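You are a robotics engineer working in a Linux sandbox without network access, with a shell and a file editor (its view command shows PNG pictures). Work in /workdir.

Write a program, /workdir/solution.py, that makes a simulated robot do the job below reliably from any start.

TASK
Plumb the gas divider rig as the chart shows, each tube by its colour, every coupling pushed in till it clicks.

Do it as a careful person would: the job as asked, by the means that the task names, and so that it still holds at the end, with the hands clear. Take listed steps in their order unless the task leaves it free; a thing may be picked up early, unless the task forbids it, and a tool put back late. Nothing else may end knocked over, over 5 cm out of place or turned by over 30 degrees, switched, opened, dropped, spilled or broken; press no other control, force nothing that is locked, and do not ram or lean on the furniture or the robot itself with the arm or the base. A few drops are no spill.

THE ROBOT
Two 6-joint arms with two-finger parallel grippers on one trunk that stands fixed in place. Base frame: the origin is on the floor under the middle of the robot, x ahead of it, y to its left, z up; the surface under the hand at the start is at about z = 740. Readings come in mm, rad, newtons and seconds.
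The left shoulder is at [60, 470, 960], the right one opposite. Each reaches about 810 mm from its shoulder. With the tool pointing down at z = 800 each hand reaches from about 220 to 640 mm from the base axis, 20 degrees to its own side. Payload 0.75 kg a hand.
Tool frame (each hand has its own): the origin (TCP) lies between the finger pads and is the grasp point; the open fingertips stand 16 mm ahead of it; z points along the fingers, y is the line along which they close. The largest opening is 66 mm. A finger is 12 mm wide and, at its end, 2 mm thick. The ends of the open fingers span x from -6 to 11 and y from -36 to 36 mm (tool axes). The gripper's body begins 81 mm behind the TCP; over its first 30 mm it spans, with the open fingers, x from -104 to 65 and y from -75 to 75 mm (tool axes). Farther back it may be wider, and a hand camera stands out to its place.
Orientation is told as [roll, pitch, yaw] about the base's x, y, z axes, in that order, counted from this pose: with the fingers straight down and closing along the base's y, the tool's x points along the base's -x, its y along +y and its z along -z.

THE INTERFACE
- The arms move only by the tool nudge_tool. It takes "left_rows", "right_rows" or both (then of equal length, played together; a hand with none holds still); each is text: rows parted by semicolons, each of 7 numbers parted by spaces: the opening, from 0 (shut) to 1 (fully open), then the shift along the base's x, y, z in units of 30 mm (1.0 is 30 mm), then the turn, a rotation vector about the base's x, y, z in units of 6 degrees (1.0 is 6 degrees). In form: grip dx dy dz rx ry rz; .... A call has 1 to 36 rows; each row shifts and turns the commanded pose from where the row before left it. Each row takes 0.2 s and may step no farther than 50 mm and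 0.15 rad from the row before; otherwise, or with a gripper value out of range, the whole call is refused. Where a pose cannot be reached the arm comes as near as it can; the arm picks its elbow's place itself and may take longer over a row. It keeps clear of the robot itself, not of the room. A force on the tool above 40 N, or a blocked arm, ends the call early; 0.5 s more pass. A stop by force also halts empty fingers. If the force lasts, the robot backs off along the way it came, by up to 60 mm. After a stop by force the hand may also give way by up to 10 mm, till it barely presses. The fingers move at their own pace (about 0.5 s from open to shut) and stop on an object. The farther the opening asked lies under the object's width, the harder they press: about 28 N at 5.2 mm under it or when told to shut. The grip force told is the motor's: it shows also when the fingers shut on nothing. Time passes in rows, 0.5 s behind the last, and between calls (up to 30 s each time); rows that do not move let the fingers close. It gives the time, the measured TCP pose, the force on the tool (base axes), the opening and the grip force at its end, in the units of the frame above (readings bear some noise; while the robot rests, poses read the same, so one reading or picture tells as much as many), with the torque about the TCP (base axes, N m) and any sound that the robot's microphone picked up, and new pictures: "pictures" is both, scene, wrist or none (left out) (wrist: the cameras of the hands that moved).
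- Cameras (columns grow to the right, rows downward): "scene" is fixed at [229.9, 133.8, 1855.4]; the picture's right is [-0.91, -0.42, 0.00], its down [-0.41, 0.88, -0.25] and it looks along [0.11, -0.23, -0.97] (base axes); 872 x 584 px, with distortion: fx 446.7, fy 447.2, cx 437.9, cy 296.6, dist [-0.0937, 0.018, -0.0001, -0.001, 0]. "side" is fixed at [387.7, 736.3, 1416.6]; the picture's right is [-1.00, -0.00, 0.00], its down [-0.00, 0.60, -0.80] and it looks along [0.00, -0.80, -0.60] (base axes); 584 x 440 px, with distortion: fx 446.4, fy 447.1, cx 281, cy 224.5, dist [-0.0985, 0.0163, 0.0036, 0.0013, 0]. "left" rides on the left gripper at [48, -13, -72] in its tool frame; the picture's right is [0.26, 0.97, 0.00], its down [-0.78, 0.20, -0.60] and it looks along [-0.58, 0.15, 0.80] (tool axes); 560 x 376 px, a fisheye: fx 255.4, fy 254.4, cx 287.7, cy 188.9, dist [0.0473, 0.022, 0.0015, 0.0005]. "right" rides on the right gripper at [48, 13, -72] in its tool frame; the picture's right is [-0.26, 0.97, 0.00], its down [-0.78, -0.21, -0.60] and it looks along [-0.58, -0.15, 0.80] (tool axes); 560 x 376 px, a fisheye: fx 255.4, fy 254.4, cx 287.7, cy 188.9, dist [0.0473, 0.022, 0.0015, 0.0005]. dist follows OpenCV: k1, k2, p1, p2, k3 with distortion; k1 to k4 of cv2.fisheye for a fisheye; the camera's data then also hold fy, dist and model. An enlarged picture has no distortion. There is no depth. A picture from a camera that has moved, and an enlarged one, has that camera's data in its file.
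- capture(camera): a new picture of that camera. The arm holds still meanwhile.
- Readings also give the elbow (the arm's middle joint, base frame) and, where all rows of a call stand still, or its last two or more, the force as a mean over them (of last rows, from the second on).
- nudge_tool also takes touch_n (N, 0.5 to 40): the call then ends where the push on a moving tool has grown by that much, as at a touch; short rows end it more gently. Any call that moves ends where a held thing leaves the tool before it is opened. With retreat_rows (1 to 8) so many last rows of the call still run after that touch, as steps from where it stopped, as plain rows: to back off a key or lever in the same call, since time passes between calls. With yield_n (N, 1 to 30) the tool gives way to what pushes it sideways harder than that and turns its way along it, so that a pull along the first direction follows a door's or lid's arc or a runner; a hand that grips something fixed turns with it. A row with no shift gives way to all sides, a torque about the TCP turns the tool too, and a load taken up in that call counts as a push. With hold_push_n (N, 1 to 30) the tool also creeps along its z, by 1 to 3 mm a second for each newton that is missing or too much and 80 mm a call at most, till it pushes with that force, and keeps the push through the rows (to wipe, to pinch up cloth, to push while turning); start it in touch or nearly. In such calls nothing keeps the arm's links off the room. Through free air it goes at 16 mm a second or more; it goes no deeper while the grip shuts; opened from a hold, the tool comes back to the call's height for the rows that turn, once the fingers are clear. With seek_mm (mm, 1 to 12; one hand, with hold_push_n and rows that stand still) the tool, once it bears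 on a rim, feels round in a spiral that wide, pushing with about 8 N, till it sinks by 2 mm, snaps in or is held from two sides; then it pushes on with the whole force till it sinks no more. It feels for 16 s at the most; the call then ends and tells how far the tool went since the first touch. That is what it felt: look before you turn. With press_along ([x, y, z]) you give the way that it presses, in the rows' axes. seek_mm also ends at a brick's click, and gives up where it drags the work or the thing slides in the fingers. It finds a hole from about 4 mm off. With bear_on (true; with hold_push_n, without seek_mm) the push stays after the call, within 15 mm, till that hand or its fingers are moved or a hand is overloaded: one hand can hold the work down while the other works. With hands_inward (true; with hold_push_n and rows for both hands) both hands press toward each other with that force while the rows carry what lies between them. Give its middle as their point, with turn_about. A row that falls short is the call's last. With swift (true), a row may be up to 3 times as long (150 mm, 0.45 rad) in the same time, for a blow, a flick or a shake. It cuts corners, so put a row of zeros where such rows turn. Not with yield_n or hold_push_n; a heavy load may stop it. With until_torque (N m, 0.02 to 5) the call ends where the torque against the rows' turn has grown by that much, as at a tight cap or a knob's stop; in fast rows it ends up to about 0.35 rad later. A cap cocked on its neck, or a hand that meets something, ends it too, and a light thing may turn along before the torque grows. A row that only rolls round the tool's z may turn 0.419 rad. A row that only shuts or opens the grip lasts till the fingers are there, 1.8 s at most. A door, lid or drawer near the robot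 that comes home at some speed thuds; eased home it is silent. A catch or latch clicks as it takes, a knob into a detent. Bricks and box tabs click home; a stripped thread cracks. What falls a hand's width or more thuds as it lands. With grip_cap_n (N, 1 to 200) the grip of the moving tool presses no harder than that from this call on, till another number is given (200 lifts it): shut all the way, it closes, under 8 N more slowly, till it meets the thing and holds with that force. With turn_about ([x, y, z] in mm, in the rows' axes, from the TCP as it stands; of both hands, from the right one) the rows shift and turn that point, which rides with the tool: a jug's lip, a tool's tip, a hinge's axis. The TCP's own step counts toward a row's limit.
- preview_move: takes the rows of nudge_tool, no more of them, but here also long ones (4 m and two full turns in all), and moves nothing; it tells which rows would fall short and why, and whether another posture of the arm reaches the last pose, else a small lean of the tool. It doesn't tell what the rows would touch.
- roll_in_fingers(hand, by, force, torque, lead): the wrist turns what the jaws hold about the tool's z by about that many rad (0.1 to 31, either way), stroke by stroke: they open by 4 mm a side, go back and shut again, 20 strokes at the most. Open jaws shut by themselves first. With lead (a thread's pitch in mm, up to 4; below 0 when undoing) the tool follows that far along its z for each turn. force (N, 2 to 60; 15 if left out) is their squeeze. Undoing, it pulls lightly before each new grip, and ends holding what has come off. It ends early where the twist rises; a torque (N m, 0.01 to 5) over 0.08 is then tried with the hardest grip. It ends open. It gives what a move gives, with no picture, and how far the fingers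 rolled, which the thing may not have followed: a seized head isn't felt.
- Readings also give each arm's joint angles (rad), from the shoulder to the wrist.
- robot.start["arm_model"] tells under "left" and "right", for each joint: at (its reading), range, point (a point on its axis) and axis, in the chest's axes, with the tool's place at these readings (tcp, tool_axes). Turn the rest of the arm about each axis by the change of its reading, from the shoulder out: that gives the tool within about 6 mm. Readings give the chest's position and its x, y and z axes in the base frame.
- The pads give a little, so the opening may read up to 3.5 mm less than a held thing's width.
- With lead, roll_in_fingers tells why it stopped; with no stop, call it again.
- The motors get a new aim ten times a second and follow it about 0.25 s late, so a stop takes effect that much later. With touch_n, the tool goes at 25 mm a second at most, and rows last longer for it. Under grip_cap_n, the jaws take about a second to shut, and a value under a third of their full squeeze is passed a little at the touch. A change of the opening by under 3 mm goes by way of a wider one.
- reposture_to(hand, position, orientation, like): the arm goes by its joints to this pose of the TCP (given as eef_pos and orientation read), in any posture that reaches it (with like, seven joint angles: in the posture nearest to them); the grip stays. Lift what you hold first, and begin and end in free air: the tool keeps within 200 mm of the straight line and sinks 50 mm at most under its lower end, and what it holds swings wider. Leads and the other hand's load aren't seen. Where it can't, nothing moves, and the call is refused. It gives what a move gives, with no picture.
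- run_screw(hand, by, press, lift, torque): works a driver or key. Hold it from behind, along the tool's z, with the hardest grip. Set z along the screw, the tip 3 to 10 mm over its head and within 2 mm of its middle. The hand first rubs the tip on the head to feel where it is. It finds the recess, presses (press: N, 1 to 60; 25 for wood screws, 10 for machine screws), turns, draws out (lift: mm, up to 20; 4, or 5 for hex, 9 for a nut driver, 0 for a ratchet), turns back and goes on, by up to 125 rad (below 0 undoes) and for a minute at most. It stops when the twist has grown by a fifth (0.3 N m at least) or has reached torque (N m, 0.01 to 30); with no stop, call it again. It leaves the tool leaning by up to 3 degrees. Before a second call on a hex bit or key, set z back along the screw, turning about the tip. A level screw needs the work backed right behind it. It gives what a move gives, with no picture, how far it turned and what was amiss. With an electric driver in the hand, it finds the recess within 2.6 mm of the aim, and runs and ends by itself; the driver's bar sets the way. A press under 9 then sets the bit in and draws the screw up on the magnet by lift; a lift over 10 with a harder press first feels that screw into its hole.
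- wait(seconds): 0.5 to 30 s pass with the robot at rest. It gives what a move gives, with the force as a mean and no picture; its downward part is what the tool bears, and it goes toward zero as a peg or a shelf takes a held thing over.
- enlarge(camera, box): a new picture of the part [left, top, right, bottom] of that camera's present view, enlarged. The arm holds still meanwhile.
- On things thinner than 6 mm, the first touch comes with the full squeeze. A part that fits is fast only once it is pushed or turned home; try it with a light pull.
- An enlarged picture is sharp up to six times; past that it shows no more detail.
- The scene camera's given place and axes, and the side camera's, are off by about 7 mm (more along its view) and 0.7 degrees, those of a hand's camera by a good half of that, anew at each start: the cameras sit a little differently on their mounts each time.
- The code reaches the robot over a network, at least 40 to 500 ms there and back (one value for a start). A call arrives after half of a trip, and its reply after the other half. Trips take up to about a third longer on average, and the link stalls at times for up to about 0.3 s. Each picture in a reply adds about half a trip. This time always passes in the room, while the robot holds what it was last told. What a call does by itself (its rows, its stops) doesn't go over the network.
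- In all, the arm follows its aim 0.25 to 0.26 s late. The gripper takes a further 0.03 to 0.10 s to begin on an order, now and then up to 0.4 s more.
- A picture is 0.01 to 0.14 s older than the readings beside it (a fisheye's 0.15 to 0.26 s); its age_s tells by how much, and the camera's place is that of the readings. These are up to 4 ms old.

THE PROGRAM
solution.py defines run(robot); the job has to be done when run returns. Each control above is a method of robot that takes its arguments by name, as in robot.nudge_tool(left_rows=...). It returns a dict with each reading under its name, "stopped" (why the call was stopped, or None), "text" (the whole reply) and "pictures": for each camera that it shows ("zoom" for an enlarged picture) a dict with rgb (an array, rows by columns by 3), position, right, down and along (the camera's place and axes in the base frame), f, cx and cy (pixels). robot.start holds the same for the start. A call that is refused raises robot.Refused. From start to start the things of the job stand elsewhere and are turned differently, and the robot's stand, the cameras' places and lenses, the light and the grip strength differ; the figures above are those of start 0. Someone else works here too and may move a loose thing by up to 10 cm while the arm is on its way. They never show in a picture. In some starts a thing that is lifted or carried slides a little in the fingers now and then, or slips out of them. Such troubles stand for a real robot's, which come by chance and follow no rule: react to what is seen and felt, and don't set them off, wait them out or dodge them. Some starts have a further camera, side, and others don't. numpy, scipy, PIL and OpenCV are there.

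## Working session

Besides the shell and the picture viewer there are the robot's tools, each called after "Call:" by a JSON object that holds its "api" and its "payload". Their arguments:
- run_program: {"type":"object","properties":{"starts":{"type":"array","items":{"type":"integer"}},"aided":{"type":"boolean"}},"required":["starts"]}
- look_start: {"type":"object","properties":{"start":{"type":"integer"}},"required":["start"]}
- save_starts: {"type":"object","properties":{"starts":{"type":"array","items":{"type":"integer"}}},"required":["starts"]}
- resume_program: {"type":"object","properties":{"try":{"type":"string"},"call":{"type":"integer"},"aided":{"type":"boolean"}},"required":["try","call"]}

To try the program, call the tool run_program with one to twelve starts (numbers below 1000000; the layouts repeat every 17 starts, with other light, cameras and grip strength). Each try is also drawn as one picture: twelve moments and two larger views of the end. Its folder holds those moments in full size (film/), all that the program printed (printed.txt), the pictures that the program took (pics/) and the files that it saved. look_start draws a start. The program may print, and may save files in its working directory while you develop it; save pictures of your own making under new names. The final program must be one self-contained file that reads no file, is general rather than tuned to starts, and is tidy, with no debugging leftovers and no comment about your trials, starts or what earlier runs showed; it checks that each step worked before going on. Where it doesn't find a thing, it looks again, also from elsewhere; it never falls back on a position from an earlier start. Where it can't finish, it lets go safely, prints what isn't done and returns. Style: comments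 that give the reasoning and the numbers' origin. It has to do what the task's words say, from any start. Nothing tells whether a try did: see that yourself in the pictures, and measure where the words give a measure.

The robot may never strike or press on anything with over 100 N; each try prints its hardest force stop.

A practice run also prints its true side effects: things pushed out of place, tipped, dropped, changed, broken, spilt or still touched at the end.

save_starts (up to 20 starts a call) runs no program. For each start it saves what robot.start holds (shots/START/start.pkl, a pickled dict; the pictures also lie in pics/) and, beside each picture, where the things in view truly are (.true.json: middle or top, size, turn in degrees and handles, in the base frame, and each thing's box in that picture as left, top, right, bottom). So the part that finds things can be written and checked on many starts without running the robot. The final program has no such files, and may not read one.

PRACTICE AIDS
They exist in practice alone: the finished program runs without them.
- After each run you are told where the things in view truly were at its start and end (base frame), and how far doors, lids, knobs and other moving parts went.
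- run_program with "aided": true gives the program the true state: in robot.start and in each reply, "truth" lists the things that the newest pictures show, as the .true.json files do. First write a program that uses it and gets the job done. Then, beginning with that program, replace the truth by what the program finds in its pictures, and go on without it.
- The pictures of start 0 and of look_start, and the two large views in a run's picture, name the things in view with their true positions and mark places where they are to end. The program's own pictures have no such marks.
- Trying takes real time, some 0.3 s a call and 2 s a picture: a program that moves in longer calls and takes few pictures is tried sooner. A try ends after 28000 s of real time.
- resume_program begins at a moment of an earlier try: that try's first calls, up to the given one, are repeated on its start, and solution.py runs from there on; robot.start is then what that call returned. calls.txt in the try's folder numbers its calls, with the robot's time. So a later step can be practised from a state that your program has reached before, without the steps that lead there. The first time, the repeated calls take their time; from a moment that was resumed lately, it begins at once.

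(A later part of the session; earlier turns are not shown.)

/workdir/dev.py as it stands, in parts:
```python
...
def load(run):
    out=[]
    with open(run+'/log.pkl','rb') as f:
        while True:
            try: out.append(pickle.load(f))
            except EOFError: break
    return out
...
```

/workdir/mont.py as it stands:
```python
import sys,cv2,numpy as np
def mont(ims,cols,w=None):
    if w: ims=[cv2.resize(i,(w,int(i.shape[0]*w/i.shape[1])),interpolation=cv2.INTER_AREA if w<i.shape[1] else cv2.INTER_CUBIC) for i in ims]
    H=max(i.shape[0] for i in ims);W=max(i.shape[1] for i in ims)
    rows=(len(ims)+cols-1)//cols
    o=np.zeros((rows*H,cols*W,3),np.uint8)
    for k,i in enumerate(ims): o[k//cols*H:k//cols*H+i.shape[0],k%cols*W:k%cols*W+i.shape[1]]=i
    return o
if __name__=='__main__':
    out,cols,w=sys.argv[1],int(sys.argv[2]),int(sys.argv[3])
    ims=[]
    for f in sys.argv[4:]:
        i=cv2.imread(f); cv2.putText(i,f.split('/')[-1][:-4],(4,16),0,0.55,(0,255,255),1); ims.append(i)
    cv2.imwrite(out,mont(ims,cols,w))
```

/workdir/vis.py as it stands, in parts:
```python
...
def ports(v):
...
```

View /workdir/v/a.png

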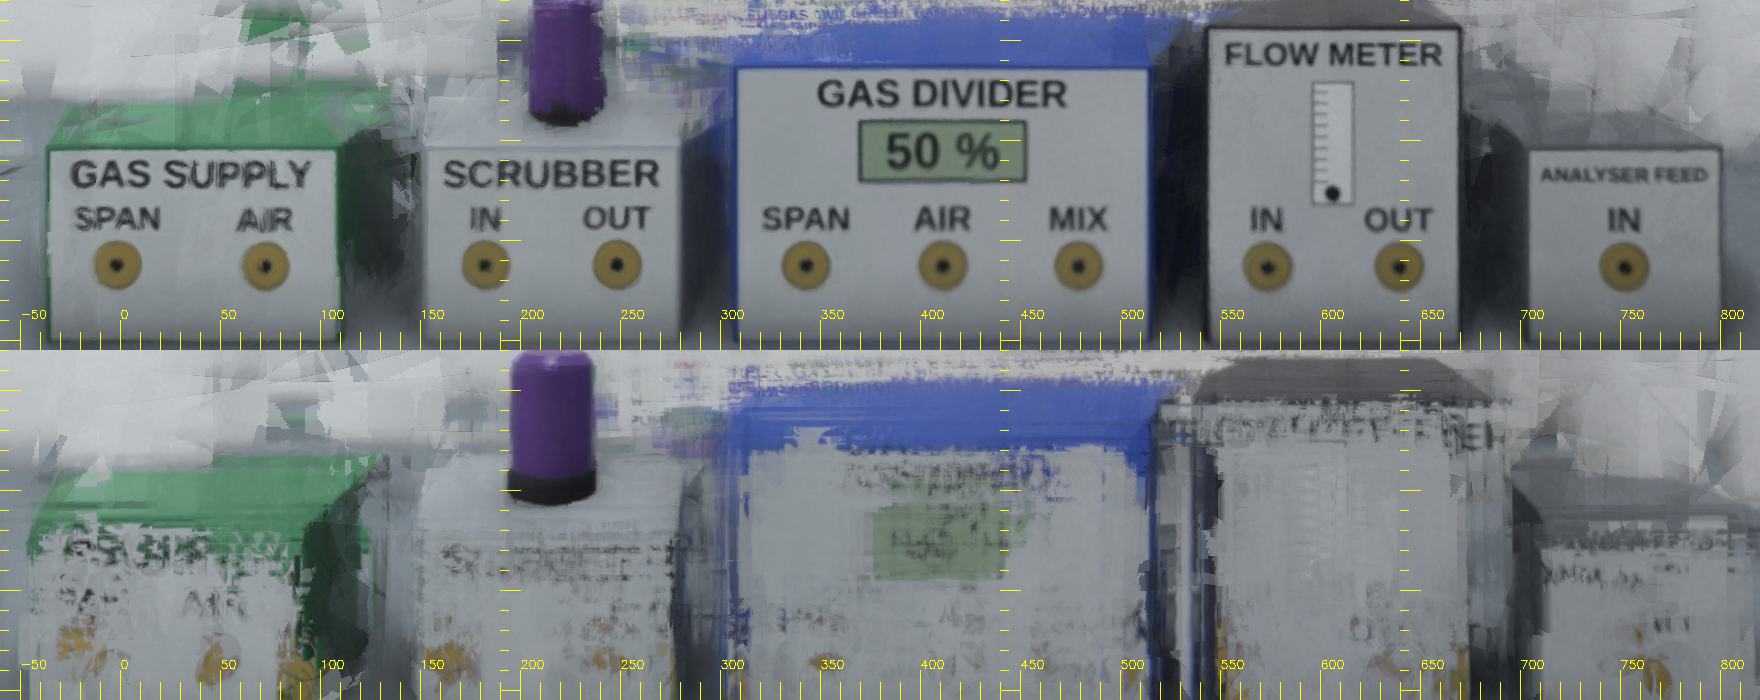

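```bash
cd /workdir; mkdir -p src; cat > src/a_base.py <<'E'
"""Plumbs the gas divider rig: five coloured tubes, ten push-in couplings.

The arms' readings are degrees off, so the program first calibrates each arm and its camera on the rig's row of
ports and on its own fingertips.  Then, one coupling at a time, it maps the bench with the hand cameras, picks a
coupling that lies free, measures it in the fingers, aims it at its port and pushes till it clicks.

Lengths are in mm and angles in rad, unless a name or a comment says degrees.  A pose is (position, 3 x 3 axes).
"""
import itertools

import cv2
import numpy as np
from scipy.ndimage import map_coordinates
from scipy.optimize import least_squares
from scipy.spatial import cKDTree

DEG = np.pi / 180
X, Y, Z = np.eye(3)

# ---------------------------------------------------------------------------------------------------------------
# The things of the job.  Sizes are measured in calibrated pictures; where the things stand is found anew each time.

BENCH = 740.0
# Rig frame: origin on the bench under the leftmost port, x into the front panels, y to the left, z up.
PORT_NAMES = ['supply SPAN', 'supply AIR', 'scrubber IN', 'scrubber OUT', 'divider SPAN', 'divider AIR',
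              'divider MIX', 'flow meter IN', 'flow meter OUT', 'analyser feed IN']
PORTS = np.array([[0, -s, 40.0] for s in (0, 74, 184, 250, 344, 412, 480, 574, 640, 752)])
RING_RADIUS = 13.0          # outer edge of the dark line round a port's brass disc
BRASS_RADIUS = 12.0         # inner edge of that line
BORE_RADIUS = 3.6           # the dark middle
# The five cases and the scrubber's cartridge, as (low corner, high corner).
CASES = np.array([[[0, -112, 0], [80, 38, 100]], [[0, -282, 0], [80, -152, 100]], [[0, -517, 0], [100, -307, 140]],
                  [[0, -672, 0], [90, -542, 160]], [[0, -802, 0], [80, -702, 100]],
                  [[12, -240, 0], [62, -194, 170]]], float)
HUES = {'red': 0, 'yellow': 47, 'green': 135, 'blue': 215, 'purple': 275}      # degrees, after white balance
BRASS_HUE = 40

# A coupling along its own axis, counted from the middle of its coloured body: (from, to, radius).
BODY, COLLAR, STEM = (-14.0, 14.0, 6.9), (-20.0, -14.0, 4.5), (14.0, 28.0, 3.0)
TUBE_RADIUS = 2.0
LYING = BENCH + 7.0         # height of the axis of a coupling on the bench

# ---------------------------------------------------------------------------------------------------------------
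# The hand, in the tool frame.  For a finger, y counts outward from the inner face of its tip.

# Three straight edges of a finger that its camera sees against the room: front, tip and rear.
FINGER_EDGES = np.array([[[-1.25, 0, 16], [-12.0, 2.9, -15]], [[8.45, 0, 16], [-1.25, 0, 16]],
                         [[12.9, 11.1, -5], [8.45, 2.65, 16]]])
# Cross sections of a finger, from the tip up: z, x from, x to, y from, y to.
FINGER = np.array([[16, -1.3, 8.5, 0, 2.7], [-30, -17, 18.5, 3, 21.5], [-36, -19, 27, 3, 27],
                   [-48, -23, 30, 3, 32], [-62, -23, 24, 3, 34]])
# The slide bar, the hand camera and the housing that stands out ahead, as (low corner, high corner).
HAND_BOXES = np.array([[[-40, -35, -96], [38, 35, -81]], [[-22, -75, -96], [22, 75, -62]],
                       [[36, -27, -92], [65, 27, -62]], [[-116, -24, -135], [-84, 24, -95]],
                       [[-84, -24, -140], [-60, 24, -106]]], float)
# Middle of the pads, 5 mm from their end: there lies a coupling's axis when the fingertips touch the bench.
PAD = np.array([3.5, 0, 11.0])


class Setback(Exception):
    """A step didn't work; the job goes on from a fresh look at the bench."""


def unit(v):
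    return v / np.maximum(np.linalg.norm(v, axis=-1, keepdims=True), 1e-12)


def rotation(vector):
    return cv2.Rodrigues(np.asarray(vector, float))[0]


def rotation_vector(axes):
    sine = np.array([axes[2, 1] - axes[1, 2], axes[0, 2] - axes[2, 0], axes[1, 0] - axes[0, 1]]) / 2
    return unit(sine) * np.arctan2(np.linalg.norm(sine), (np.trace(axes) - 1) / 2)


def wrap(angle):
    return (angle + np.pi) % (2 * np.pi) - np.pi


def heading(yaw, pitch=0.0, roll=0.0):
    """Axes whose x points along yaw, raised by pitch, and rolled about that line."""
    return rotation(Z * yaw) @ rotation(-Y * pitch) @ rotation(X * roll)


def hand_axes(yaw, tilt, roll=0.0):
    """Tool axes with the fingers pointing down, swung forward by tilt, and rolled about the level line along yaw."""
    return heading(yaw, 0, roll) @ rotation(-Y * tilt) @ np.diag([-1.0, 1.0, -1.0])


def to_world(pose, points):
    return pose[0] + points @ pose[1].T


def to_local(pose, points):
    return (points - pose[0]) @ pose[1]


def between(a, b, share):
    return a[0] + share * (b[0] - a[0]), rotation(share * rotation_vector(b[1] @ a[1].T)) @ a[1]


def grid(*ranges):
    return np.stack(np.meshgrid(*ranges, indexing='ij'), -1).reshape(-1, len(ranges))


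# ---------------------------------------------------------------------------------------------------------------
# Arms

class Arm:
    """One arm's kinematics, calibration and newest readings.

    Its six angles are: waist, upper arm from the vertical, elbow bend, forearm roll, wrist bend and wrist roll.
    What the readings are off by is, to about 0.2 degrees, a fixed offset in each of them.
    """

    # How far a joint's command must lead before friction lets it move; measured by reversing in 1 mm steps.
    DEAD_BAND = np.array([2.5, 13.0, 7.5, 1.5, 4.0, 1.5]) * 1e-3

    def __init__(self, name, start):
        self.name = name
        self.side = 1 if name == 'left' else -1
        model = start['arm_model'][name]
        shoulder, elbow, wrist = (np.array(model['point'][i]) for i in (1, 3, 5))
        self.shoulder = shoulder + np.array(start['chest position'])
        self.upper, self.fore = np.linalg.norm(elbow - shoulder), np.linalg.norm(wrist - elbow)
        self.hand = np.linalg.norm(np.array(model['tcp']) - wrist)
        self.offsets = np.zeros(6)
        self.lead = np.zeros(6)         # where in its dead band each joint's command stands
        self.grip = 1.0
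        self.read(start)
        picture = start['pictures'][name]
        told = self.forward(self.read_angles)
        self.told_mount = to_local(told, np.array(picture['position'])), told[1].T @ camera_axes(picture)
        self.mount = self.told_mount

    def read(self, reply):
        roll, pitch, yaw = reply[self.name + '_orientation']
        axes = heading(yaw, -pitch, roll) @ np.diag([-1.0, 1.0, -1.0])
        bent_back = reply[self.name + '_joint angles'][5] < 0
        self.read_angles = self.inverse((np.array(reply[self.name + '_eef_pos']), axes), bent_back)
        self.opening = reply[self.name + '_opening']
        self.force = np.array(reply[self.name + '_ft_force'])

    @property
    def angles(self):
        return self.read_angles + self.offsets

    @property
    def pose(self):
        return self.forward(self.angles)

    def forward(self, q):
        waist = rotation(Z * q[0])
        fore = waist @ rotation(Y * (q[1] + q[2]))
        axes = fore @ rotation(Z * q[3]) @ rotation(Y * q[4]) @ rotation(Z * q[5])
        elbow = self.shoulder + self.upper * waist @ np.array([np.sin(q[1]), 0, np.cos(q[1])])
        return elbow + self.fore * fore[:, 2] + self.hand * axes[:, 2], axes

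    def inverse(self, pose, bent_back=False):
        """The angles for a pose, elbow up.  Out of reach the arm comes out straight, which strain() refuses."""
        x, y, z = pose[0] - self.hand * pose[1][:, 2] - self.shoulder
        cosine = (x * x + y * y + z * z - self.upper ** 2 - self.fore ** 2) / (2 * self.upper * self.fore)
        bend = np.arccos(np.clip(cosine, -1, 1))
        lean = np.arctan2(np.hypot(x, y), z) - np.arctan2(self.fore * np.sin(bend),
                                                          self.upper + self.fore * np.cos(bend))
        waist = np.arctan2(y, x)
        m = (rotation(Z * waist) @ rotation(Y * (lean + bend))).T @ pose[1]
        s = -1 if bent_back else 1
        return np.array([waist, lean, bend, np.arctan2(s * m[1, 2], s * m[0, 2]),
                         s * np.arccos(np.clip(m[2, 2], -1, 1)), np.arctan2(s * m[2, 1], -s * m[2, 0])])

    def camera(self, read_angles, offsets=None):
        tool = self.forward(read_angles + (self.offsets if offsets is None else offsets))
        return to_world(tool, self.mount[0]), tool[1] @ self.mount[1]


E
cat > src/b_vision.py <<'E'
# ---------------------------------------------------------------------------------------------------------------
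# Pictures

def camera_axes(picture):
    u, _, vt = np.linalg.svd(np.array([picture['right'], picture['down'], picture['along']], float).T)
    return u @ vt


class Lens:
    """Pixels from directions in the camera's own axes and back, for a fisheye or an enlarged picture."""

    def __init__(self, picture):
        self.focal = np.array([picture['f'], picture.get('fy', picture['f'])], float)
        self.centre = np.array([picture['cx'], picture['cy']], float)
        self.fisheye = np.array(picture['dist']) if picture.get('model') == 'fisheye' else None
        self.size = np.array(picture['rgb'].shape[1::-1])

    def _bend(self, angle):
        return angle * np.polyval(np.r_[self.fisheye[::-1], 1], angle * angle)

    def pixels(self, points):
        if self.fisheye is None:
            flat = points[..., :2] / np.maximum(points[..., 2:], 1e-3)
        else:
            off_axis = np.linalg.norm(points[..., :2], axis=-1, keepdims=True)
            flat = unit(points[..., :2]) * self._bend(np.arctan2(off_axis, points[..., 2:]))
        return flat * self.focal + self.centre

    def rays(self, pixels):
        flat = (np.asarray(pixels, float) - self.centre) / self.focal
        if self.fisheye is None:
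            return unit(np.concatenate([flat, np.ones_like(flat[..., :1])], -1))
        table = np.linspace(0, 1.6, 800)
        angle = np.interp(np.linalg.norm(flat, axis=-1, keepdims=True), self._bend(table), table)
        return np.concatenate([unit(flat) * np.sin(angle), np.cos(angle)], -1)


class View:
    """A hand camera's picture, white-balanced, with the arm's readings at that moment."""

    def __init__(self, arm, picture):
        self.arm, self.read_angles, self.opening = arm, arm.read_angles, arm.opening
        self.lens = Lens(picture)
        rgb = cv2.GaussianBlur(np.asarray(picture['rgb'], np.float32), (0, 0), 0.6)
        # Bench, panels and walls are grey and fill most of any picture, so the median colour is the cast.
        sample = rgb[::4, ::4].reshape(-1, 3) + 1
        sample = sample[sample.min(1) > 0.5 * np.percentile(sample.min(1), 85)]
        self.rgb = rgb / np.median(sample / sample.mean(1, keepdims=True), 0).astype(np.float32)
        self.grey = self.rgb.mean(2)
        self.level = float(np.median(sample))
        self.hsv = cv2.cvtColor(self.rgb, cv2.COLOR_RGB2HSV)
        self.place()

    def place(self):
        """Sets the tool's and the camera's pose by the arm's present calibration."""
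        self.tool = self.arm.forward(self.read_angles + self.arm.offsets)
        self.pose = self.arm.camera(self.read_angles)

    def project(self, points):
        return self.lens.pixels(to_local(self.pose, points))

    def rays(self, pixels):
        return self.lens.rays(pixels) @ self.pose[1].T

    def at_height(self, pixels, height):
        rays = self.rays(pixels)
        return self.pose[0] + rays * (height - self.pose[0][2]) / np.minimum(rays[..., 2:], -1e-3)

    def scale(self, points):
        """Pixels to a millimetre at these points."""
        local = to_local(self.pose, points)
        return self.lens.focal[0] / (local[..., 2] if self.lens.fisheye is None else np.linalg.norm(local, axis=-1))

    def mask(self, hue, width=22, saturation=0.33):
        h, s, v = cv2.split(self.hsv)
        return ((abs((h - hue + 180) % 360 - 180) < width) & (s > saturation)
                & (s * v > 0.13 * self.level)).astype(np.uint8)

    def tint(self, hue):
        """How much of this hue each pixel has.  It is linear in the light, so blur doesn't shift its edges."""
        h, s, v = cv2.split(self.hsv)
        return s * v * np.clip(2.2 - abs((h - hue + 180) % 360 - 180) / 18, 0, 1) / self.level

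    def seen(self):
        """1 where the picture shows the room, 0 on the fingers and outside the fisheye's circle."""
        seen = np.ones(self.grey.shape, np.uint8)
        if self.lens.fisheye is not None:
            seen = cv2.circle(seen * 0, tuple(int(c) for c in self.lens.centre), int(1.14 * self.lens.focal[0]), 1, -1)
        for side, (a, b) in itertools.product((1, -1), zip(FINGER, FINGER[1:])):
            corners = np.vstack([grid(s[1:3], side * (s[3:5] + self.opening / 2), s[:1]) for s in np.linspace(a, b, 5)])
            hull = cv2.convexHull(self.lens.pixels(to_local(self.arm.mount, corners)).clip(-5e3, 5e3).astype(np.int32))
            cv2.fillConvexPoly(seen, hull, 0)
        return cv2.erode(seen, np.ones((5, 5), np.uint8))


def sample(image, pixels, outside=np.nan):
    return map_coordinates(image, [pixels[..., 1], pixels[..., 0]], np.float32, order=1, cval=outside)


def fit_outline(outline, image, start, spread, reaches, least_step, prior=None):
    """Moves a model till its outline lies on the image's edges.

    outline(x) gives a function from parameters to the pixels of the edge points in sight at x, and for each point
    the direction in which the image should fall.  Edges are sought within each of the reaches (pixels) in turn.
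    Gives the parameters, and which points ended on an edge.
    """
    x = np.array(start, float)
    prior = x.copy() if prior is None else prior
    half = max(0.8, reaches[-1] / 3)
    for reach in reaches:
        pixels_at, normals = outline(x)
        pixels = pixels_at(x)
        offsets = np.linspace(-reach, reach, 41 + 2 * int(reach))
        probes = pixels[:, None] + offsets[:, None] * normals[:, None]
        across = half * normals[:, None]
        along = across[..., ::-1] * [1, -1]
        steps = np.nan_to_num(sum(sample(image, probes + k * along - across) - sample(image, probes + k * along + across)
                                  for k in (-1, 0, 1)) / 3)
        best = (steps * (1 - 0.3 * (offsets / reach) ** 2)).argmax(1)
        index = np.arange(len(best))
        edges, weights = probes[index, best], np.clip(steps[index, best] / least_step - 0.5, 0, 1)
        noise = reach / 5

        def misses(y):
            return ((pixels_at(y) - edges) * normals).sum(1) / noise

        x = least_squares(lambda y: np.r_[soften(misses(y)) * weights, (y - prior) / spread], x, x_scale=spread,
                          max_nfev=8).x
    return x, (abs(misses(x)) < 2) & (weights > 0.3)


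def soften(misses):
    """Residuals whose squares grow only logarithmically (Cauchy's loss), so that wrong matches count little."""
    return np.sign(misses) * np.sqrt(np.log1p(misses * misses))


def left_normals(pixels, ahead):
    return unit(ahead - pixels)[:, ::-1] * [-1, 1]


def fit_mount(view):
    """The camera's true place on the hand, from the edges of the open fingers, and the share of them found."""
    points, ahead = [], []
    for side, ((a, b), count) in itertools.product((1, -1), zip(FINGER_EDGES, (14, 6, 12))):
        line = np.linspace(a + 0.12 * (b - a), a + 0.88 * (b - a), count) + Y * view.opening / 2
        points.append(line * [1, side, 1])
        ahead.append((line + side * 0.01 * (b - a)) * [1, side, 1])
    points, ahead = np.vstack(points), np.vstack(ahead)
    told = view.arm.told_mount

    def mount(x):
        return told[0] + x[:3], told[1] @ rotation(x[3:])

    def pixels_at(x, which=points):
        return view.lens.pixels(to_local(mount(x), which))

    normals = left_normals(pixels_at(np.zeros(6)), pixels_at(np.zeros(6), ahead))
    dark = -np.minimum(view.grey / view.level, 0.9)
    # The mount is off by about 4 mm each way; try all shifts up to four times that, then refine the best.
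    shifts = grid(*[np.arange(-16, 16.1, 1.0)] * 3)
    trial = view.lens.pixels((points[::2] - told[0] - shifts[:, None]) @ told[1])
    pixel = view.lens.focal[0] / 100
    falls = sample(dark, trial - pixel * normals[::2], 0) - sample(dark, trial + pixel * normals[::2], 0)
    start = np.r_[shifts[falls.clip(-0.1, 0.3).sum(1).argmax()], 0, 0, 0]
    x, found = fit_outline(lambda x: (pixels_at, normals), -view.grey / view.level, start,
                           np.r_[[4.0] * 3, [0.2 * DEG] * 3], pixel * np.array([1.5, 0.8, 0.5]), 0.05, np.zeros(6))
    return mount(x), found.mean()


# ---------------------------------------------------------------------------------------------------------------
# Ports

def find_discs(view):
    """Pixels of the middles of brass ellipses with a dark middle."""
    brass = view.mask(BRASS_HUE, 20, 0.27)
    middles = []
    for contour in cv2.findContours(brass, cv2.RETR_EXTERNAL, cv2.CHAIN_APPROX_NONE)[0]:
        if len(contour) < 14:
            continue
        middle, (short, long), angle = cv2.fitEllipse(contour)
        if not 0.3 * long < short or short < 3 or not np.all((np.array(middle) > long / 2)
                                                             & (middle < view.lens.size - long / 2)):
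            continue
        rim = contour[:, 0] - np.array(middle)
        radii = np.linalg.norm(rim @ rotation(Z * angle * DEG)[:2, :2] / [short / 2, long / 2], axis=1)
        darker = sample(view.rgb[..., 0], np.array([middle]))[0] / np.median(sample(view.rgb[..., 0], middle + 0.7 * rim))
        if np.sqrt(np.mean((radii - 1) ** 2)) * short / 2 < 0.42 + 0.005 * short and darker < 0.85:
            middles.append(middle)
    return np.array(middles).reshape(-1, 2)


def name_discs(view, discs):
    """Which port each disc is, as {port: pixel}, from the row's uneven spacing alone.

    A camera that is turned wrongly shows the row under a projective map.  Each three discs matched to three ports
    give such a map; the right one brings at least three more discs onto ports.
    """
    points = view.at_height(discs, BENCH + PORTS[0, 2])[:, :2]
    order = np.argsort(-points[:, 1])
    points, discs = points[order], discs[order]
    places = -PORTS[:, 1]
    triples = places[np.array(list(itertools.combinations(range(len(places)), 3)))]
    best, best_score = {}, 0
    for three in map(list, itertools.combinations(range(len(points)), 3)):
        along = unit(points[three[2]] - points[three[0]])
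        t = (points - points[three[1]]) @ along
        in_line = abs((points - points[three[0]]) @ [along[1], -along[0]]) < 6
        if in_line.sum() < 6 or not in_line[three[1]] or np.diff(t[three]).min() < 30:
            continue
        # place = (a t + b) / (c t + 1)
        system = np.stack([np.broadcast_to(t[three], triples.shape), np.ones_like(triples), -triples * t[three]], -1)
        a, b, c = np.linalg.solve(system, triples[..., None]).transpose(1, 0, 2)
        misses = abs(((a * t + b) / (c * t + 1))[..., None] - places)
        near = (misses.min(2) < 5) & in_line
        likely = (abs(np.log(abs(a - b * c))) < 0.3) & (abs(c) < 8e-4)     # what 10 degrees of error can do
        scores = (near * (1 - misses.min(2) / 10)).sum(1) * likely[:, 0] * (near.sum(1) >= 6)
        k = scores.argmax()
        if scores[k] > best_score:
            best_score, best = scores[k], {int(misses[k, i].argmin()): discs[i] for i in np.flatnonzero(near[k])}
    return best


def rig_pose(x):
    return np.array([x[0], x[1], BENCH]), rotation(Z * x[2])


def fit_port(view, middle, axes, hidden):
    """Where a port truly is by this close view, and how many edge points say so.  hidden(pixels) masks the coupling."""
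    angles = np.linspace(0, 2 * np.pi, 60, endpoint=False)
    outward = np.c_[0 * angles, np.cos(angles), np.sin(angles)] @ axes.T
    # The picture darkens inward at the ring's outer edge and at the bore, and outward at the edge of the brass.
    points = np.vstack([outward * RING_RADIUS, outward * BRASS_RADIUS, outward[::2] * BORE_RADIUS])
    falls = np.vstack([-outward, outward, -outward[::2]])
    tangents = np.cross(falls, axes[:, 0])
    red = view.rgb[..., 0] / view.level
    seen = view.seen()
    pixel = view.scale(middle)

    def outline(x):
        pixels = view.project(x + points)
        keep = (sample(seen, pixels, 0) > 0.5) & ~hidden(pixels)
        normals = left_normals(pixels, view.project(x + points + 0.01 * tangents))
        normals *= np.sign(((view.project(x + points + 0.01 * falls) - pixels) * normals).sum(1))[:, None]
        return (lambda y: view.project(y + points[keep])), normals[keep]

    pixels_at, normals = outline(middle)
    if len(normals) < 20:
        return middle, 0
    shifts = grid([0], *[np.arange(-7, 7.1, 0.35)] * 2) @ axes.T
    trial = pixels_at((middle + shifts)[:, None])
    steps = np.nan_to_num(sample(red, trial - 0.35 * pixel * normals) - sample(red, trial + 0.35 * pixel * normals))
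    start = middle + shifts[steps.clip(-0.15, 0.15).sum(1).argmax()]
    x, found = fit_outline(outline, red, start, np.array([1.0, 3.0, 3.0]), pixel * np.array([0.7, 0.5, 0.4]), 0.04, middle)
    return x, int(found.sum())


# ---------------------------------------------------------------------------------------------------------------
# Couplings

def ray_hits(origin, rays, part):
    """How far each ray goes till it meets a cylinder (from, to, radius) along x; inf where it misses."""
    low, high, radius = part
    a = (rays[:, 1:] ** 2).sum(1) + 1e-12
    b = rays[:, 1:] @ origin[1:]
    root = b * b - a * (origin[1:] @ origin[1:] - radius ** 2)
    half = np.sqrt(np.maximum(root, 0))
    ends = np.sort((np.array([[low], [high]]) - origin[0]) / (rays[:, 0] + 1e-12), 0)
    enter, leave = np.maximum((-b - half) / a, ends[0]), np.minimum((-b + half) / a, ends[1])
    return np.where((root > 0) & (enter < leave) & (enter > 0), enter, np.inf)


def part_in_sight(view, pose, pixels, parts):
    """Index of the part of a coupling at this pose that each pixel shows, or -1."""
    origin, rays = to_local(pose, view.pose[0]), view.rays(pixels) @ pose[1]
    depths = np.array([ray_hits(origin, rays, part) for part in parts])
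    return np.where(np.isfinite(depths.min(0)), depths.argmin(0), -1)


def coupling_outline(view, pose_of, seen):
    """The outline function (see fit_outline) of a coupling's coloured body."""
    rear, front, radius = BODY
    # Parts 0 and 1 are the body and its bevelled rear end, 2 the collar.  Beside the tube, which bends, and the
    # stem, whose brass looks yellow, no edge is trusted.
    parts = [(rear + 1, front, radius), (rear, front, radius - 1), COLLAR, (-45, COLLAR[0], TUBE_RADIUS + 1),
             (front, STEM[1], STEM[2] + 0.5)]
    angles = np.linspace(0, 2 * np.pi, 40, endpoint=False)
    circle = np.c_[0 * angles, np.cos(angles), np.sin(angles)]

    def outline(x):
        pose = pose_of(x)
        eye = to_local(pose, view.pose[0])
        points, tangents = [], []
        for (low, high, r), count in ((parts[0], 14), (COLLAR, 4)):
            for end in (low, high):
                points.append(circle * r + X * end)
                tangents.append(np.cross(X, circle))
            for side in (1, -1):
                angle = np.arctan2(eye[2], eye[1]) + side * np.arccos(min(1, r / np.hypot(*eye[1:])))
                points.append(grid(np.linspace(low + 1, high - 1, count), [r * np.cos(angle)], [r * np.sin(angle)]))
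                tangents.append(np.tile(X, (count, 1)))
        points, tangents = np.vstack(points), np.vstack(tangents)
        pixels = view.project(to_world(pose, points))
        normals = left_normals(pixels, view.project(to_world(pose, points + 0.01 * tangents)))
        step = 0.25 * view.scale(pose[0]) * normals
        behind, ahead = (part_in_sight(view, pose, pixels + k * step, parts) for k in (-1, 1))
        falls = np.isin(behind, (0, 1)).astype(int) - np.isin(ahead, (0, 1))
        keep = (falls != 0) & (behind < 3) & (ahead < 3) & (sample(seen, pixels, 0) > 0.5)
        return (lambda y: view.project(to_world(pose_of(y), points[keep]))), (normals * falls[:, None])[keep]

    return outline


def lying_pose(x):
    return x[:3], heading(x[3], x[4])


def held_pose(x):
    """A coupling's pose in the tool frame from its middle, the hand's tilt against it and its skew in the jaws."""
    return x[:3], hand_axes(x[4], x[3]).T


E
cat > build.sh <<'E'
#!/bin/sh
cd /workdir; cat src/*.py > core.py
E
chmod +x build.sh; ./build.sh
cat > off.py <<'E'
# offline helpers: rebuild Views of a logged run
import core, glob, json, pickle, cv2, numpy as np, sys
from core import *
from dev import load
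from mont import mont
np.set_printoptions(suppress=True,linewidth=200,precision=2)
def loadpic(f):
    d=json.load(open(f[:-4]+'.json')); d['rgb']=cv2.imread(f)[:,:,::-1].copy(); return d
def pics(run):
    lg=load(run);P=[(f,json.load(open(f[:-4]+'.json'))) for f in sorted(glob.glob(run+'/pics/*.png'),key=lambda f:int(f.split('/')[-1].split('_')[0]))];out=[];last=lg[0][3]
    for n,name,kw,r in lg:
        if 'left_eef_pos' in r:last=r
        for c,p in r['pictures'].items():
            for i,(f,j) in enumerate(P):
                if f.endswith(c+'.png') and np.allclose(j['position'],p['position'],atol=.01) and abs(j['f']-p['f'])<.01:
                    out.append((n,kw.get('camera',c),last,f));P.pop(i);break
    st=dict(lg[0][3]);st['pictures']={c:loadpic(f) for n,c,_,f in out if n==0}
    return st,lg,out
def mkview(arms,p):
    n,c,r,f=p;arms[c].read(r);v=View(arms[c],loadpic(f));v.n=n;v.file=f;return v
def show(v): return np.clip(v.rgb[:,:,::-1]*110/v.level,0,255).astype(np.uint8).copy()
def dots(im,px,col=(255,0,255),r=1):
    for p in px: cv2.circle(im,tuple(int(round(a)) for a in np.clip(p,-1e4,1e4)),r,col,-1)
E
cat > t1.py <<'E'
from off import *
import time
for s in (9,15,18,19,6):
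    st=pickle.load(open(f'shots/{s}/start.pkl','rb'))
    for h in('left','right'):
        a=Arm(h,st);v=View(a,st['pictures'][h]);t=time.time();m,f=fit_mount(v);print(s,h,m[0]-a.told_mount[0],f,round(time.time()-t,2),a.pose[0]-st[h+'_eef_pos'],np.degrees(a.angles))
st,lg,P=pics('runs/007_start15');arms={h:Arm(h,st) for h in('left','right')};a=arms['left'];a.offsets=np.radians([1.3,-.3,.5,-1.6,-1.3,2.])
V=[mkview(arms,p) for p in P if p[1]=='left'];ims=[]
for v in V[:4]:m,f=fit_mount(v);print(v.n,m[0],f)
a.mount=fit_mount(V[2])[0]
for v in V:
    v.place();im=show(v);sn=v.seen();im[sn==0]=im[sn==0]*.7+[40,0,0]
    if v.n>=16:
        po=lambda x:(to_world(v.tool,x[:3]),v.tool[1]@held_pose(x)[1])
        ol=coupling_outline(v,po,np.ones_like(sn));x,f=fit_outline(ol,v.tint(47),np.r_[PAD+[-2,0,1],30*DEG,0],np.array([4,.4,3,8*DEG,1.5*DEG]),v.scale(v.tool[0])*np.array([3,1.5,.8,.5]),.04)
        dots(im,ol(x)[0](x));C=po(x)
        print(v.n,x[:3],x[3:]/DEG,f.mean().round(2),'tip',to_world(C,X*28),end=' ')
        if v.n>20:
            p,k=fit_port(v,np.array([512,257.5,780]),np.eye(3),lambda px:part_in_sight(v,C,px,[(-20,14.5,7.5),(14,28.5,3.5)])>=0);print('port',p,k,end='')
            an=np.linspace(0,6.28,30)
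            for r in(13,12,3.6):dots(im,v.project(p+np.c_[an*0,np.cos(an),np.sin(an)]*r),(0,255,0))
        print()
    elif v.n>1:
        ol=coupling_outline(v,lying_pose,sn);x,f=fit_outline(ol,v.tint(47),np.r_[436,129,747,-5*DEG,0],np.array([5,5,2,8*DEG,3*DEG]),v.scale(np.r_[436,129,747])*np.array([3,1.5,.8,.5]),.04)
        dots(im,ol(x)[0](x));print(v.n,x[:3],x[3:]/DEG,f.mean())
    ims.append(im)
cv2.imwrite('v/a.png',mont([ims[i] for i in(1,3,8)],3))
E
python3 t1.py
```

```text
9 left [ 0.76 -0.15  1.42] 1.0 0.46 [-0.  0.  0.] [-54.57  42.06  39.04  -0.06  99.72 -54.57]
9 right [-3.23 -0.2  12.21] 1.0 0.39 [ 0. -0.  0.] [39.04 12.79 69.48  0.01 98.39 38.98]
15 left [-3.01 -0.52 -0.8 ] 1.0 0.4 [ 0. -0.  0.] [-52.73  32.51  54.53   0.04  93.86 -52.72]
15 right [-5.24 -0.61  2.43] 1.0 0.4 [0. 0. 0.] [40.5  18.31 74.57  0.03 87.78 40.38]
18 left [ 1.97 -2.34 -3.13] 1.0 0.38 [ 0. -0.  0.] [-63.11  51.35  13.78   0.15 115.51 -62.99]
18 right [ 4.07  2.95 -1.03] 0.90625 0.51 [ 0. -0.  0.] [23.33 21.9  69.77 -0.01 88.9  23.21]
19 left [ 2.18 -2.59  2.04] 1.0 0.35 [0. 0. 0.] [-54.99  44.21  35.39   0.   101.1  -54.99]
19 right [-6.47  1.38  4.84] 1.0 0.35 [0. 0. 0.] [39.75 15.32 73.   -0.07 92.41 39.68]
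6 left [ 2.46 -0.14 -2.37] 0.984375 0.3 [ 0. -0.  0.] [-55.08  44.38  35.03   0.07 101.38 -55.06]
6 right [ 1.91 -2.19 -8.47] 0.984375 0.34 [0. 0. 0.] [32.16 15.7  70.01 -0.13 94.85 31.92]
0 [ 45.54 -13.07 -73.43] 1.0
1 [ 45.59 -13.11 -73.71] 0.890625
2 [ 45.59 -13.33 -73.62] 0.90625
6 [ 45.71 -13.27 -74.24] 0.984375
2 [438.56 131.36 747.04] [-11.1   -0.35] 0.11267605633802817
6 [436. 129. 747.] [-5. -0.] 0.0
14 [436.03 129.29 747.  ] [-5.28 -0.  ] 0.0
16 [ 3.39 -0.5   8.23] [34.56 -2.12] 0.51 tip [469.62 144.51 744.92] 
22 [ 3.83 -0.28  8.63] [31.41 -1.06] 0.58 tip [470.84 275.42 776.94] port [512.  257.5 780. ] 0
27 [ 3.89 -0.33  8.48] [31.42 -1.04] 0.68 tip [491.96 277.89 776.7 ] port [512.  257.5 780. ] 0
32 [ 3.9  -0.31  8.49] [31.37 -1.12] 0.66 tip [502.91 275.1  779.32] port [512.  257.5 780. ] 0
37 [ 3.87 -0.31  8.54] [31.32 -1.11] 0.6 tip [506.77 277.28 776.06] port [512.  257.5 780. ] 0
42 [ 3.9  -0.32  8.49] [31.34 -1.16] 0.64 tip [508.62 276.21 777.85] port [512.  257.5 780. ] 0
46 [ 3.9  -0.31  8.47] [31.32 -1.15] 0.64 tip [515.2  274.62 782.25] port [512.  257.5 780. ] 0
50 [ 3.89 -0.31  8.49] [32.54 -1.1 ] 0.65 tip [523.6  274.97 779.29] port [512.  257.5 780. ] 0
```

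```bash
cd /workdir; sed -i 's/\[1.3,-.3,.5,-1.6,-1.3,2.\]/[-1.3,-.3,.5,1.6,-1.3,-2.]/; s/for s in (9,15,18,19,6)/for s in ()/' t1.py; python3 t1.py
```

```text
0 [ 45.54 -13.07 -73.43] 1.0
1 [ 45.59 -13.11 -73.71] 0.890625
2 [ 45.59 -13.33 -73.62] 0.90625
6 [ 45.71 -13.27 -74.24] 0.984375
2 [428.41 128.95 753.15] [-5.28 -2.54] 0.8902439024390244
6 [429.5  128.56 751.15] [-4.91 -2.22] 0.632183908045977
14 [429.04 128.03 751.67] [-4.18 -5.28] 0.6847826086956522
16 [ 3.39 -0.5   8.23] [34.56 -2.12] 0.51 tip [459.3  126.54 748.23] 
22 [ 3.83 -0.28  8.63] [31.41 -1.06] 0.58 tip [465.17 257.38 779.36] port [512.  257.5 780. ] 0
27 [ 3.89 -0.33  8.48] [31.42 -1.04] 0.68 tip [486.39 259.24 779.17] port [512.  257.5 780. ] 0
32 [ 3.9  -0.31  8.49] [31.37 -1.12] 0.66 tip [497.18 256.18 781.8 ] port [512.13 255.28 780.21] 15
37 [ 3.87 -0.31  8.54] [31.32 -1.11] 0.6 tip [501.14 258.36 778.5 ] port [512.  257.5 780. ] 0
42 [ 3.9  -0.32  8.49] [31.34 -1.16] 0.64 tip [502.94 257.3  780.28] port [512.16 255.4  779.98] 15
46 [ 3.9  -0.31  8.47] [31.32 -1.15] 0.64 tip [509.41 255.68 784.66] port [512.  257.5 780. ] 0
50 [ 3.89 -0.31  8.49] [32.54 -1.1 ] 0.65 tip [517.9  255.9  781.72] port [512.  257.5 780. ] 0
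```

View /workdir/v/a.png

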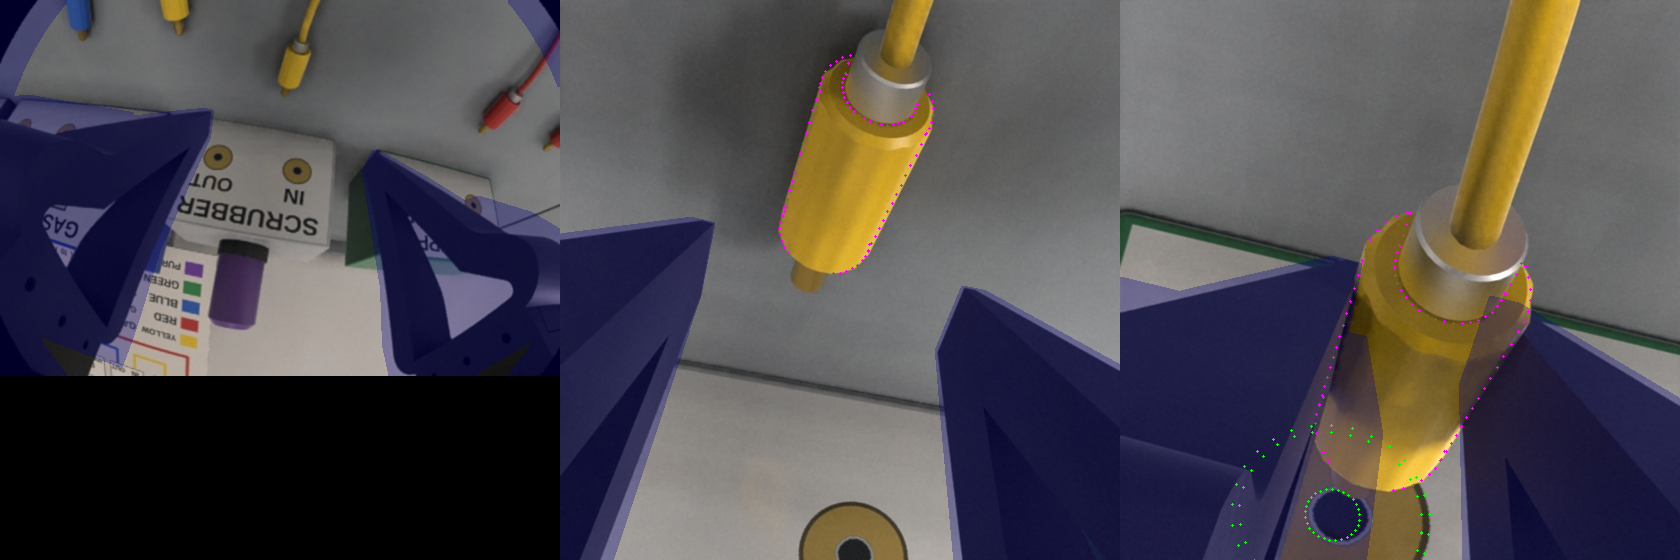

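```bash
cd /workdir; cat > t2.py <<'E'
from off import *
st,lg,P=pics('runs/005_start9');arms={h:Arm(h,st) for h in('left','right')};a=arms['right'];a.mount=fit_mount(View(a,st['pictures']['right']))[0];a.offsets=np.radians([-.7,-.6,.7,3.3,-1,-3.5])
v=mkview(arms,[p for p in P if p[3].endswith('076_zoom.png')][0]);ims=[]
for px,hue in(((441,122),215),((277,258),275),((120,160),215)):
    c=v.at_height(np.array(px),747);ol=coupling_outline(v,lying_pose,v.seen())
    x,f=fit_outline(ol,v.tint(hue),np.r_[c,-5*DEG,0],np.array([5,5,8,8*DEG,.5*DEG]),v.scale(c)*np.array([3,1.5,.8,.5]),.04);print(x[:3],x[3:]/DEG,f.mean())
    G=grid(np.arange(-30,35,.05),np.arange(-9,9,.05),[0]);uv=v.project(to_world(lying_pose(x),G)).reshape(1300,360,2).transpose(1,0,2).astype(np.float32)
    im=cv2.remap(show(v),uv[...,0].copy(),uv[...,1].copy(),2)
    for s in range(-30,35):cv2.line(im,((s+30)*20,180),((s+30)*20,180+(20 if s%5==0 else 6)),(255,255,255))
    for s in range(-9,9):
        for x0 in(250,600,1000):cv2.line(im,(x0,(s+9)*20),(x0+(20 if s%5==0 else 6),(s+9)*20),(0,0,255))
    ims.append(im)
cv2.imwrite('v/a.png',mont(ims[:2],1))
E
python3 t2.py
```

```text
[ 494.55 -112.11  750.87] [-6.38  0.2 ] 0.9206349206349206
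[ 517.87 -159.01  750.55] [-1.56 -0.69] 0.6626506024096386
[ 485.57 -191.1   751.35] [-6.01 -0.12] 0.6666666666666666
```

View /workdir/v/a.png

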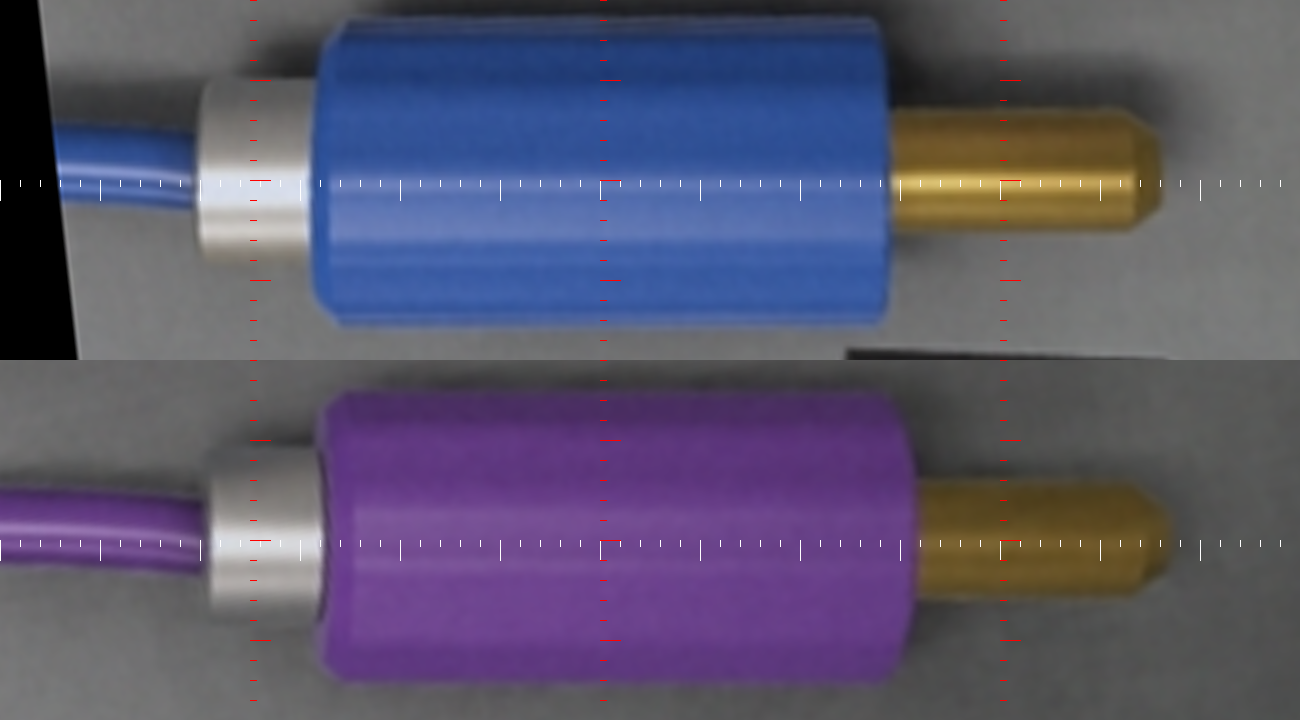

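```bash
cd /workdir; python3 - <<'E'
s=open('src/a_base.py').read()
s=s.replace("""[-30, -17, 18.5, 3, 21.5], [-36, -19, 27, 3, 27],
                   [-48, -23, 30, 3, 32], [-62, -23, 24, 3, 34]])""","""[-30, -17, 18.2, 4.3, 21], [-37, -19.5, 24.5, 5, 25],
                   [-47, -23, 27, 6, 30], [-62, -23, 22, 7, 34]])""").replace("(-14.0, 14.0, 6.9)","(-14.0, 14.0, 7.2)")
open('src/a_base.py','w').write(s)
E
./build.sh; cat > t3.py <<'E'
from off import *
st,lg,P=pics('runs/007_start15');arms={h:Arm(h,st) for h in('left','right')};a=arms['left'];a.offsets=np.radians([-1.3,-.3,.5,1.6,-1.3,-2.])
V=[mkview(arms,p) for p in P if p[1]=='left'];a.mount=fit_mount(V[2])[0]
for v in V:v.place()
for r,rc in itertools.product((7.0,7.15,7.3),(4.4,4.5,4.6)):
    core.BODY=(-14,14,r);core.COLLAR=(-20,-14,rc);print(r,rc,end=' ')
    for v in V[2:5]:
        ol=coupling_outline(v,lying_pose,v.seen());x,f=fit_outline(ol,v.tint(47),np.r_[436,129,747,-5*DEG,0],np.array([5,5,5,8*DEG,5*DEG]),v.scale(np.r_[436,129,747])*np.array([3,1.5,.8,.5]),.04)
        print(x[:3].round(1),(x[3:]/DEG).round(1),f.mean().round(2),end='')
    v=V[6];po=lambda x:(to_world(v.tool,x[:3]),v.tool[1]@held_pose(x)[1])
    ol=coupling_outline(v,po,v.seen()*0+1);x,f=fit_outline(ol,v.tint(47),np.r_[PAD+[-2,0,1],30*DEG,0],np.array([4,.4,3,8*DEG,1.5*DEG]),v.scale(v.tool[0])*np.array([3,1.5,.8,.5]),.04);print(x[:3].round(1),(x[3:]/DEG).round(1),f.mean().round(2))
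v=V[2]
for y in(148,82):
    p,k=fit_port(v,np.array([512.5,y,780]),np.eye(3),lambda px:np.zeros(len(px),bool));print(p,k)
    an=np.linspace(0,6.28,90);rr=np.arange(0,15,.25)
    print(np.array([np.nanmean(sample(v.rgb[...,0],v.project(p+np.c_[an*0,np.cos(an),np.sin(an)]*r))) for r in rr]).round()[8:].astype(int))
ims=[]
for v in(V[1],V[9]):
    im=show(v);sn=v.seen();cv2.drawContours(im,cv2.findContours(sn,1,1)[0],-1,(255,128,0),1);ims.append(im)
G=grid([512.5],257-np.arange(-14,14,.05),780-np.arange(-14,14,.05));uv=v.project(G).reshape(560,560,2).transpose(1,0,2).astype(np.float32);im=cv2.remap(show(v),uv[...,0].copy(),uv[...,1].copy(),2)
for s in range(0,560,20):cv2.line(im,(s,280),(s,286),(255,255,255));cv2.line(im,(280,s),(286,s),(255,255,255))
cv2.imwrite('v/a.png',mont(ims+[im],3))
E
python3 t3.py
```

```text
7.0 4.4 [428.7 129.  752.8] [-5.3 -2.9] 0.88[429.6 128.6 751. ] [-5.  -2.6] 0.81[429.8 128.  751.2] [-3.8 -5.3] 0.61[ 3.7 -0.4  8.7] [31.5 -0.4] 0.66
7.0 4.5 [428.8 129.  752.6] [-5.3 -2.6] 0.9[430.3 128.6 750.4] [-5.  -1.9] 0.62[430.1 128.1 751. ] [-4.3 -5.1] 0.65[ 3.7 -0.4  8.7] [31.3 -0.6] 0.64
7.0 4.6 [428.8 129.  752.5] [-5.4 -2.3] 0.8[430.4 128.6 750.3] [-5.  -1.6] 0.61[429.8 128.1 751.1] [-4.2 -5. ] 0.68[ 3.6 -0.3  9. ] [30.9 -0.7] 0.62
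7.15 4.4 [430.8 129.  750.2] [-5.4 -1.8] 0.89[431.3 128.8 749.5] [-5.2 -1.9] 0.87[432.3 128.2 749.7] [-4.2 -4.6] 0.66[ 3.3 -0.2  9.7] [31.5 -0.3] 0.71
7.15 4.5 [430.9 129.  750.1] [-5.4 -1.5] 0.92[431.3 128.8 749.4] [-5.1 -1.6] 0.82[431.3 128.1 750.2] [-3.8 -4.9] 0.61[ 3.1 -0.2 10. ] [31.1 -0.3] 0.67
7.15 4.6 [431.1 129.  749.8] [-5.4 -1.1] 0.91[431.7 128.8 749.1] [-5.1 -1.1] 0.71[431.7 128.2 749.9] [-4.4 -4.6] 0.65[ 3.1 -0.2 10.2] [30.8 -0.4] 0.64
7.3 4.4 [432.7 129.  747.9] [-5.5 -0.9] 0.94[432.4 128.9 748.4] [-5.2 -1.5] 0.9[434.  128.3 748.7] [-4.5 -4.3] 0.67[ 2.8 -0.1 10.7] [31.5 -0.2] 0.69
7.3 4.5 [433.  129.  747.6] [-5.5 -0.4] 0.92[432.7 128.9 748.2] [-5.3 -1. ] 0.88[433.8 128.3 748.7] [-4.3 -4.1] 0.66[ 2.6 -0.  11. ] [31.1 -0.1] 0.68
7.3 4.6 [433.  129.  747.4] [-5.5 -0.1] 0.93[432.8 128.9 748. ] [-5.3 -0.7] 0.87[433.1 128.3 749. ] [-4.1 -4.2] 0.61[ 2.5  0.  11.3] [30.7 -0.1] 0.67
[524.76 148.99 771.94] 140
[ 16  16  16  16  18  23  37  56  75  87  91  91  93  94  95  95  96  96  96  96  96  96  96  95  95  95  95  95  96  96  96  95  95  95  95  95  95  94  90  79  65  54  53  66  87 107 117 119 119
 118 118 118]
[524.35  77.96 772.15] 146
[ 19  20  20  20  21  27  40  60  79  91  95  95  96  98  99 100 100 100 100 100 100 100 100 100 100 100  99  99  99  99  99  99  99  99  99  99  98  97  93  83  68  56  54  68  90 110 121 122 122
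 121 121 121]
```

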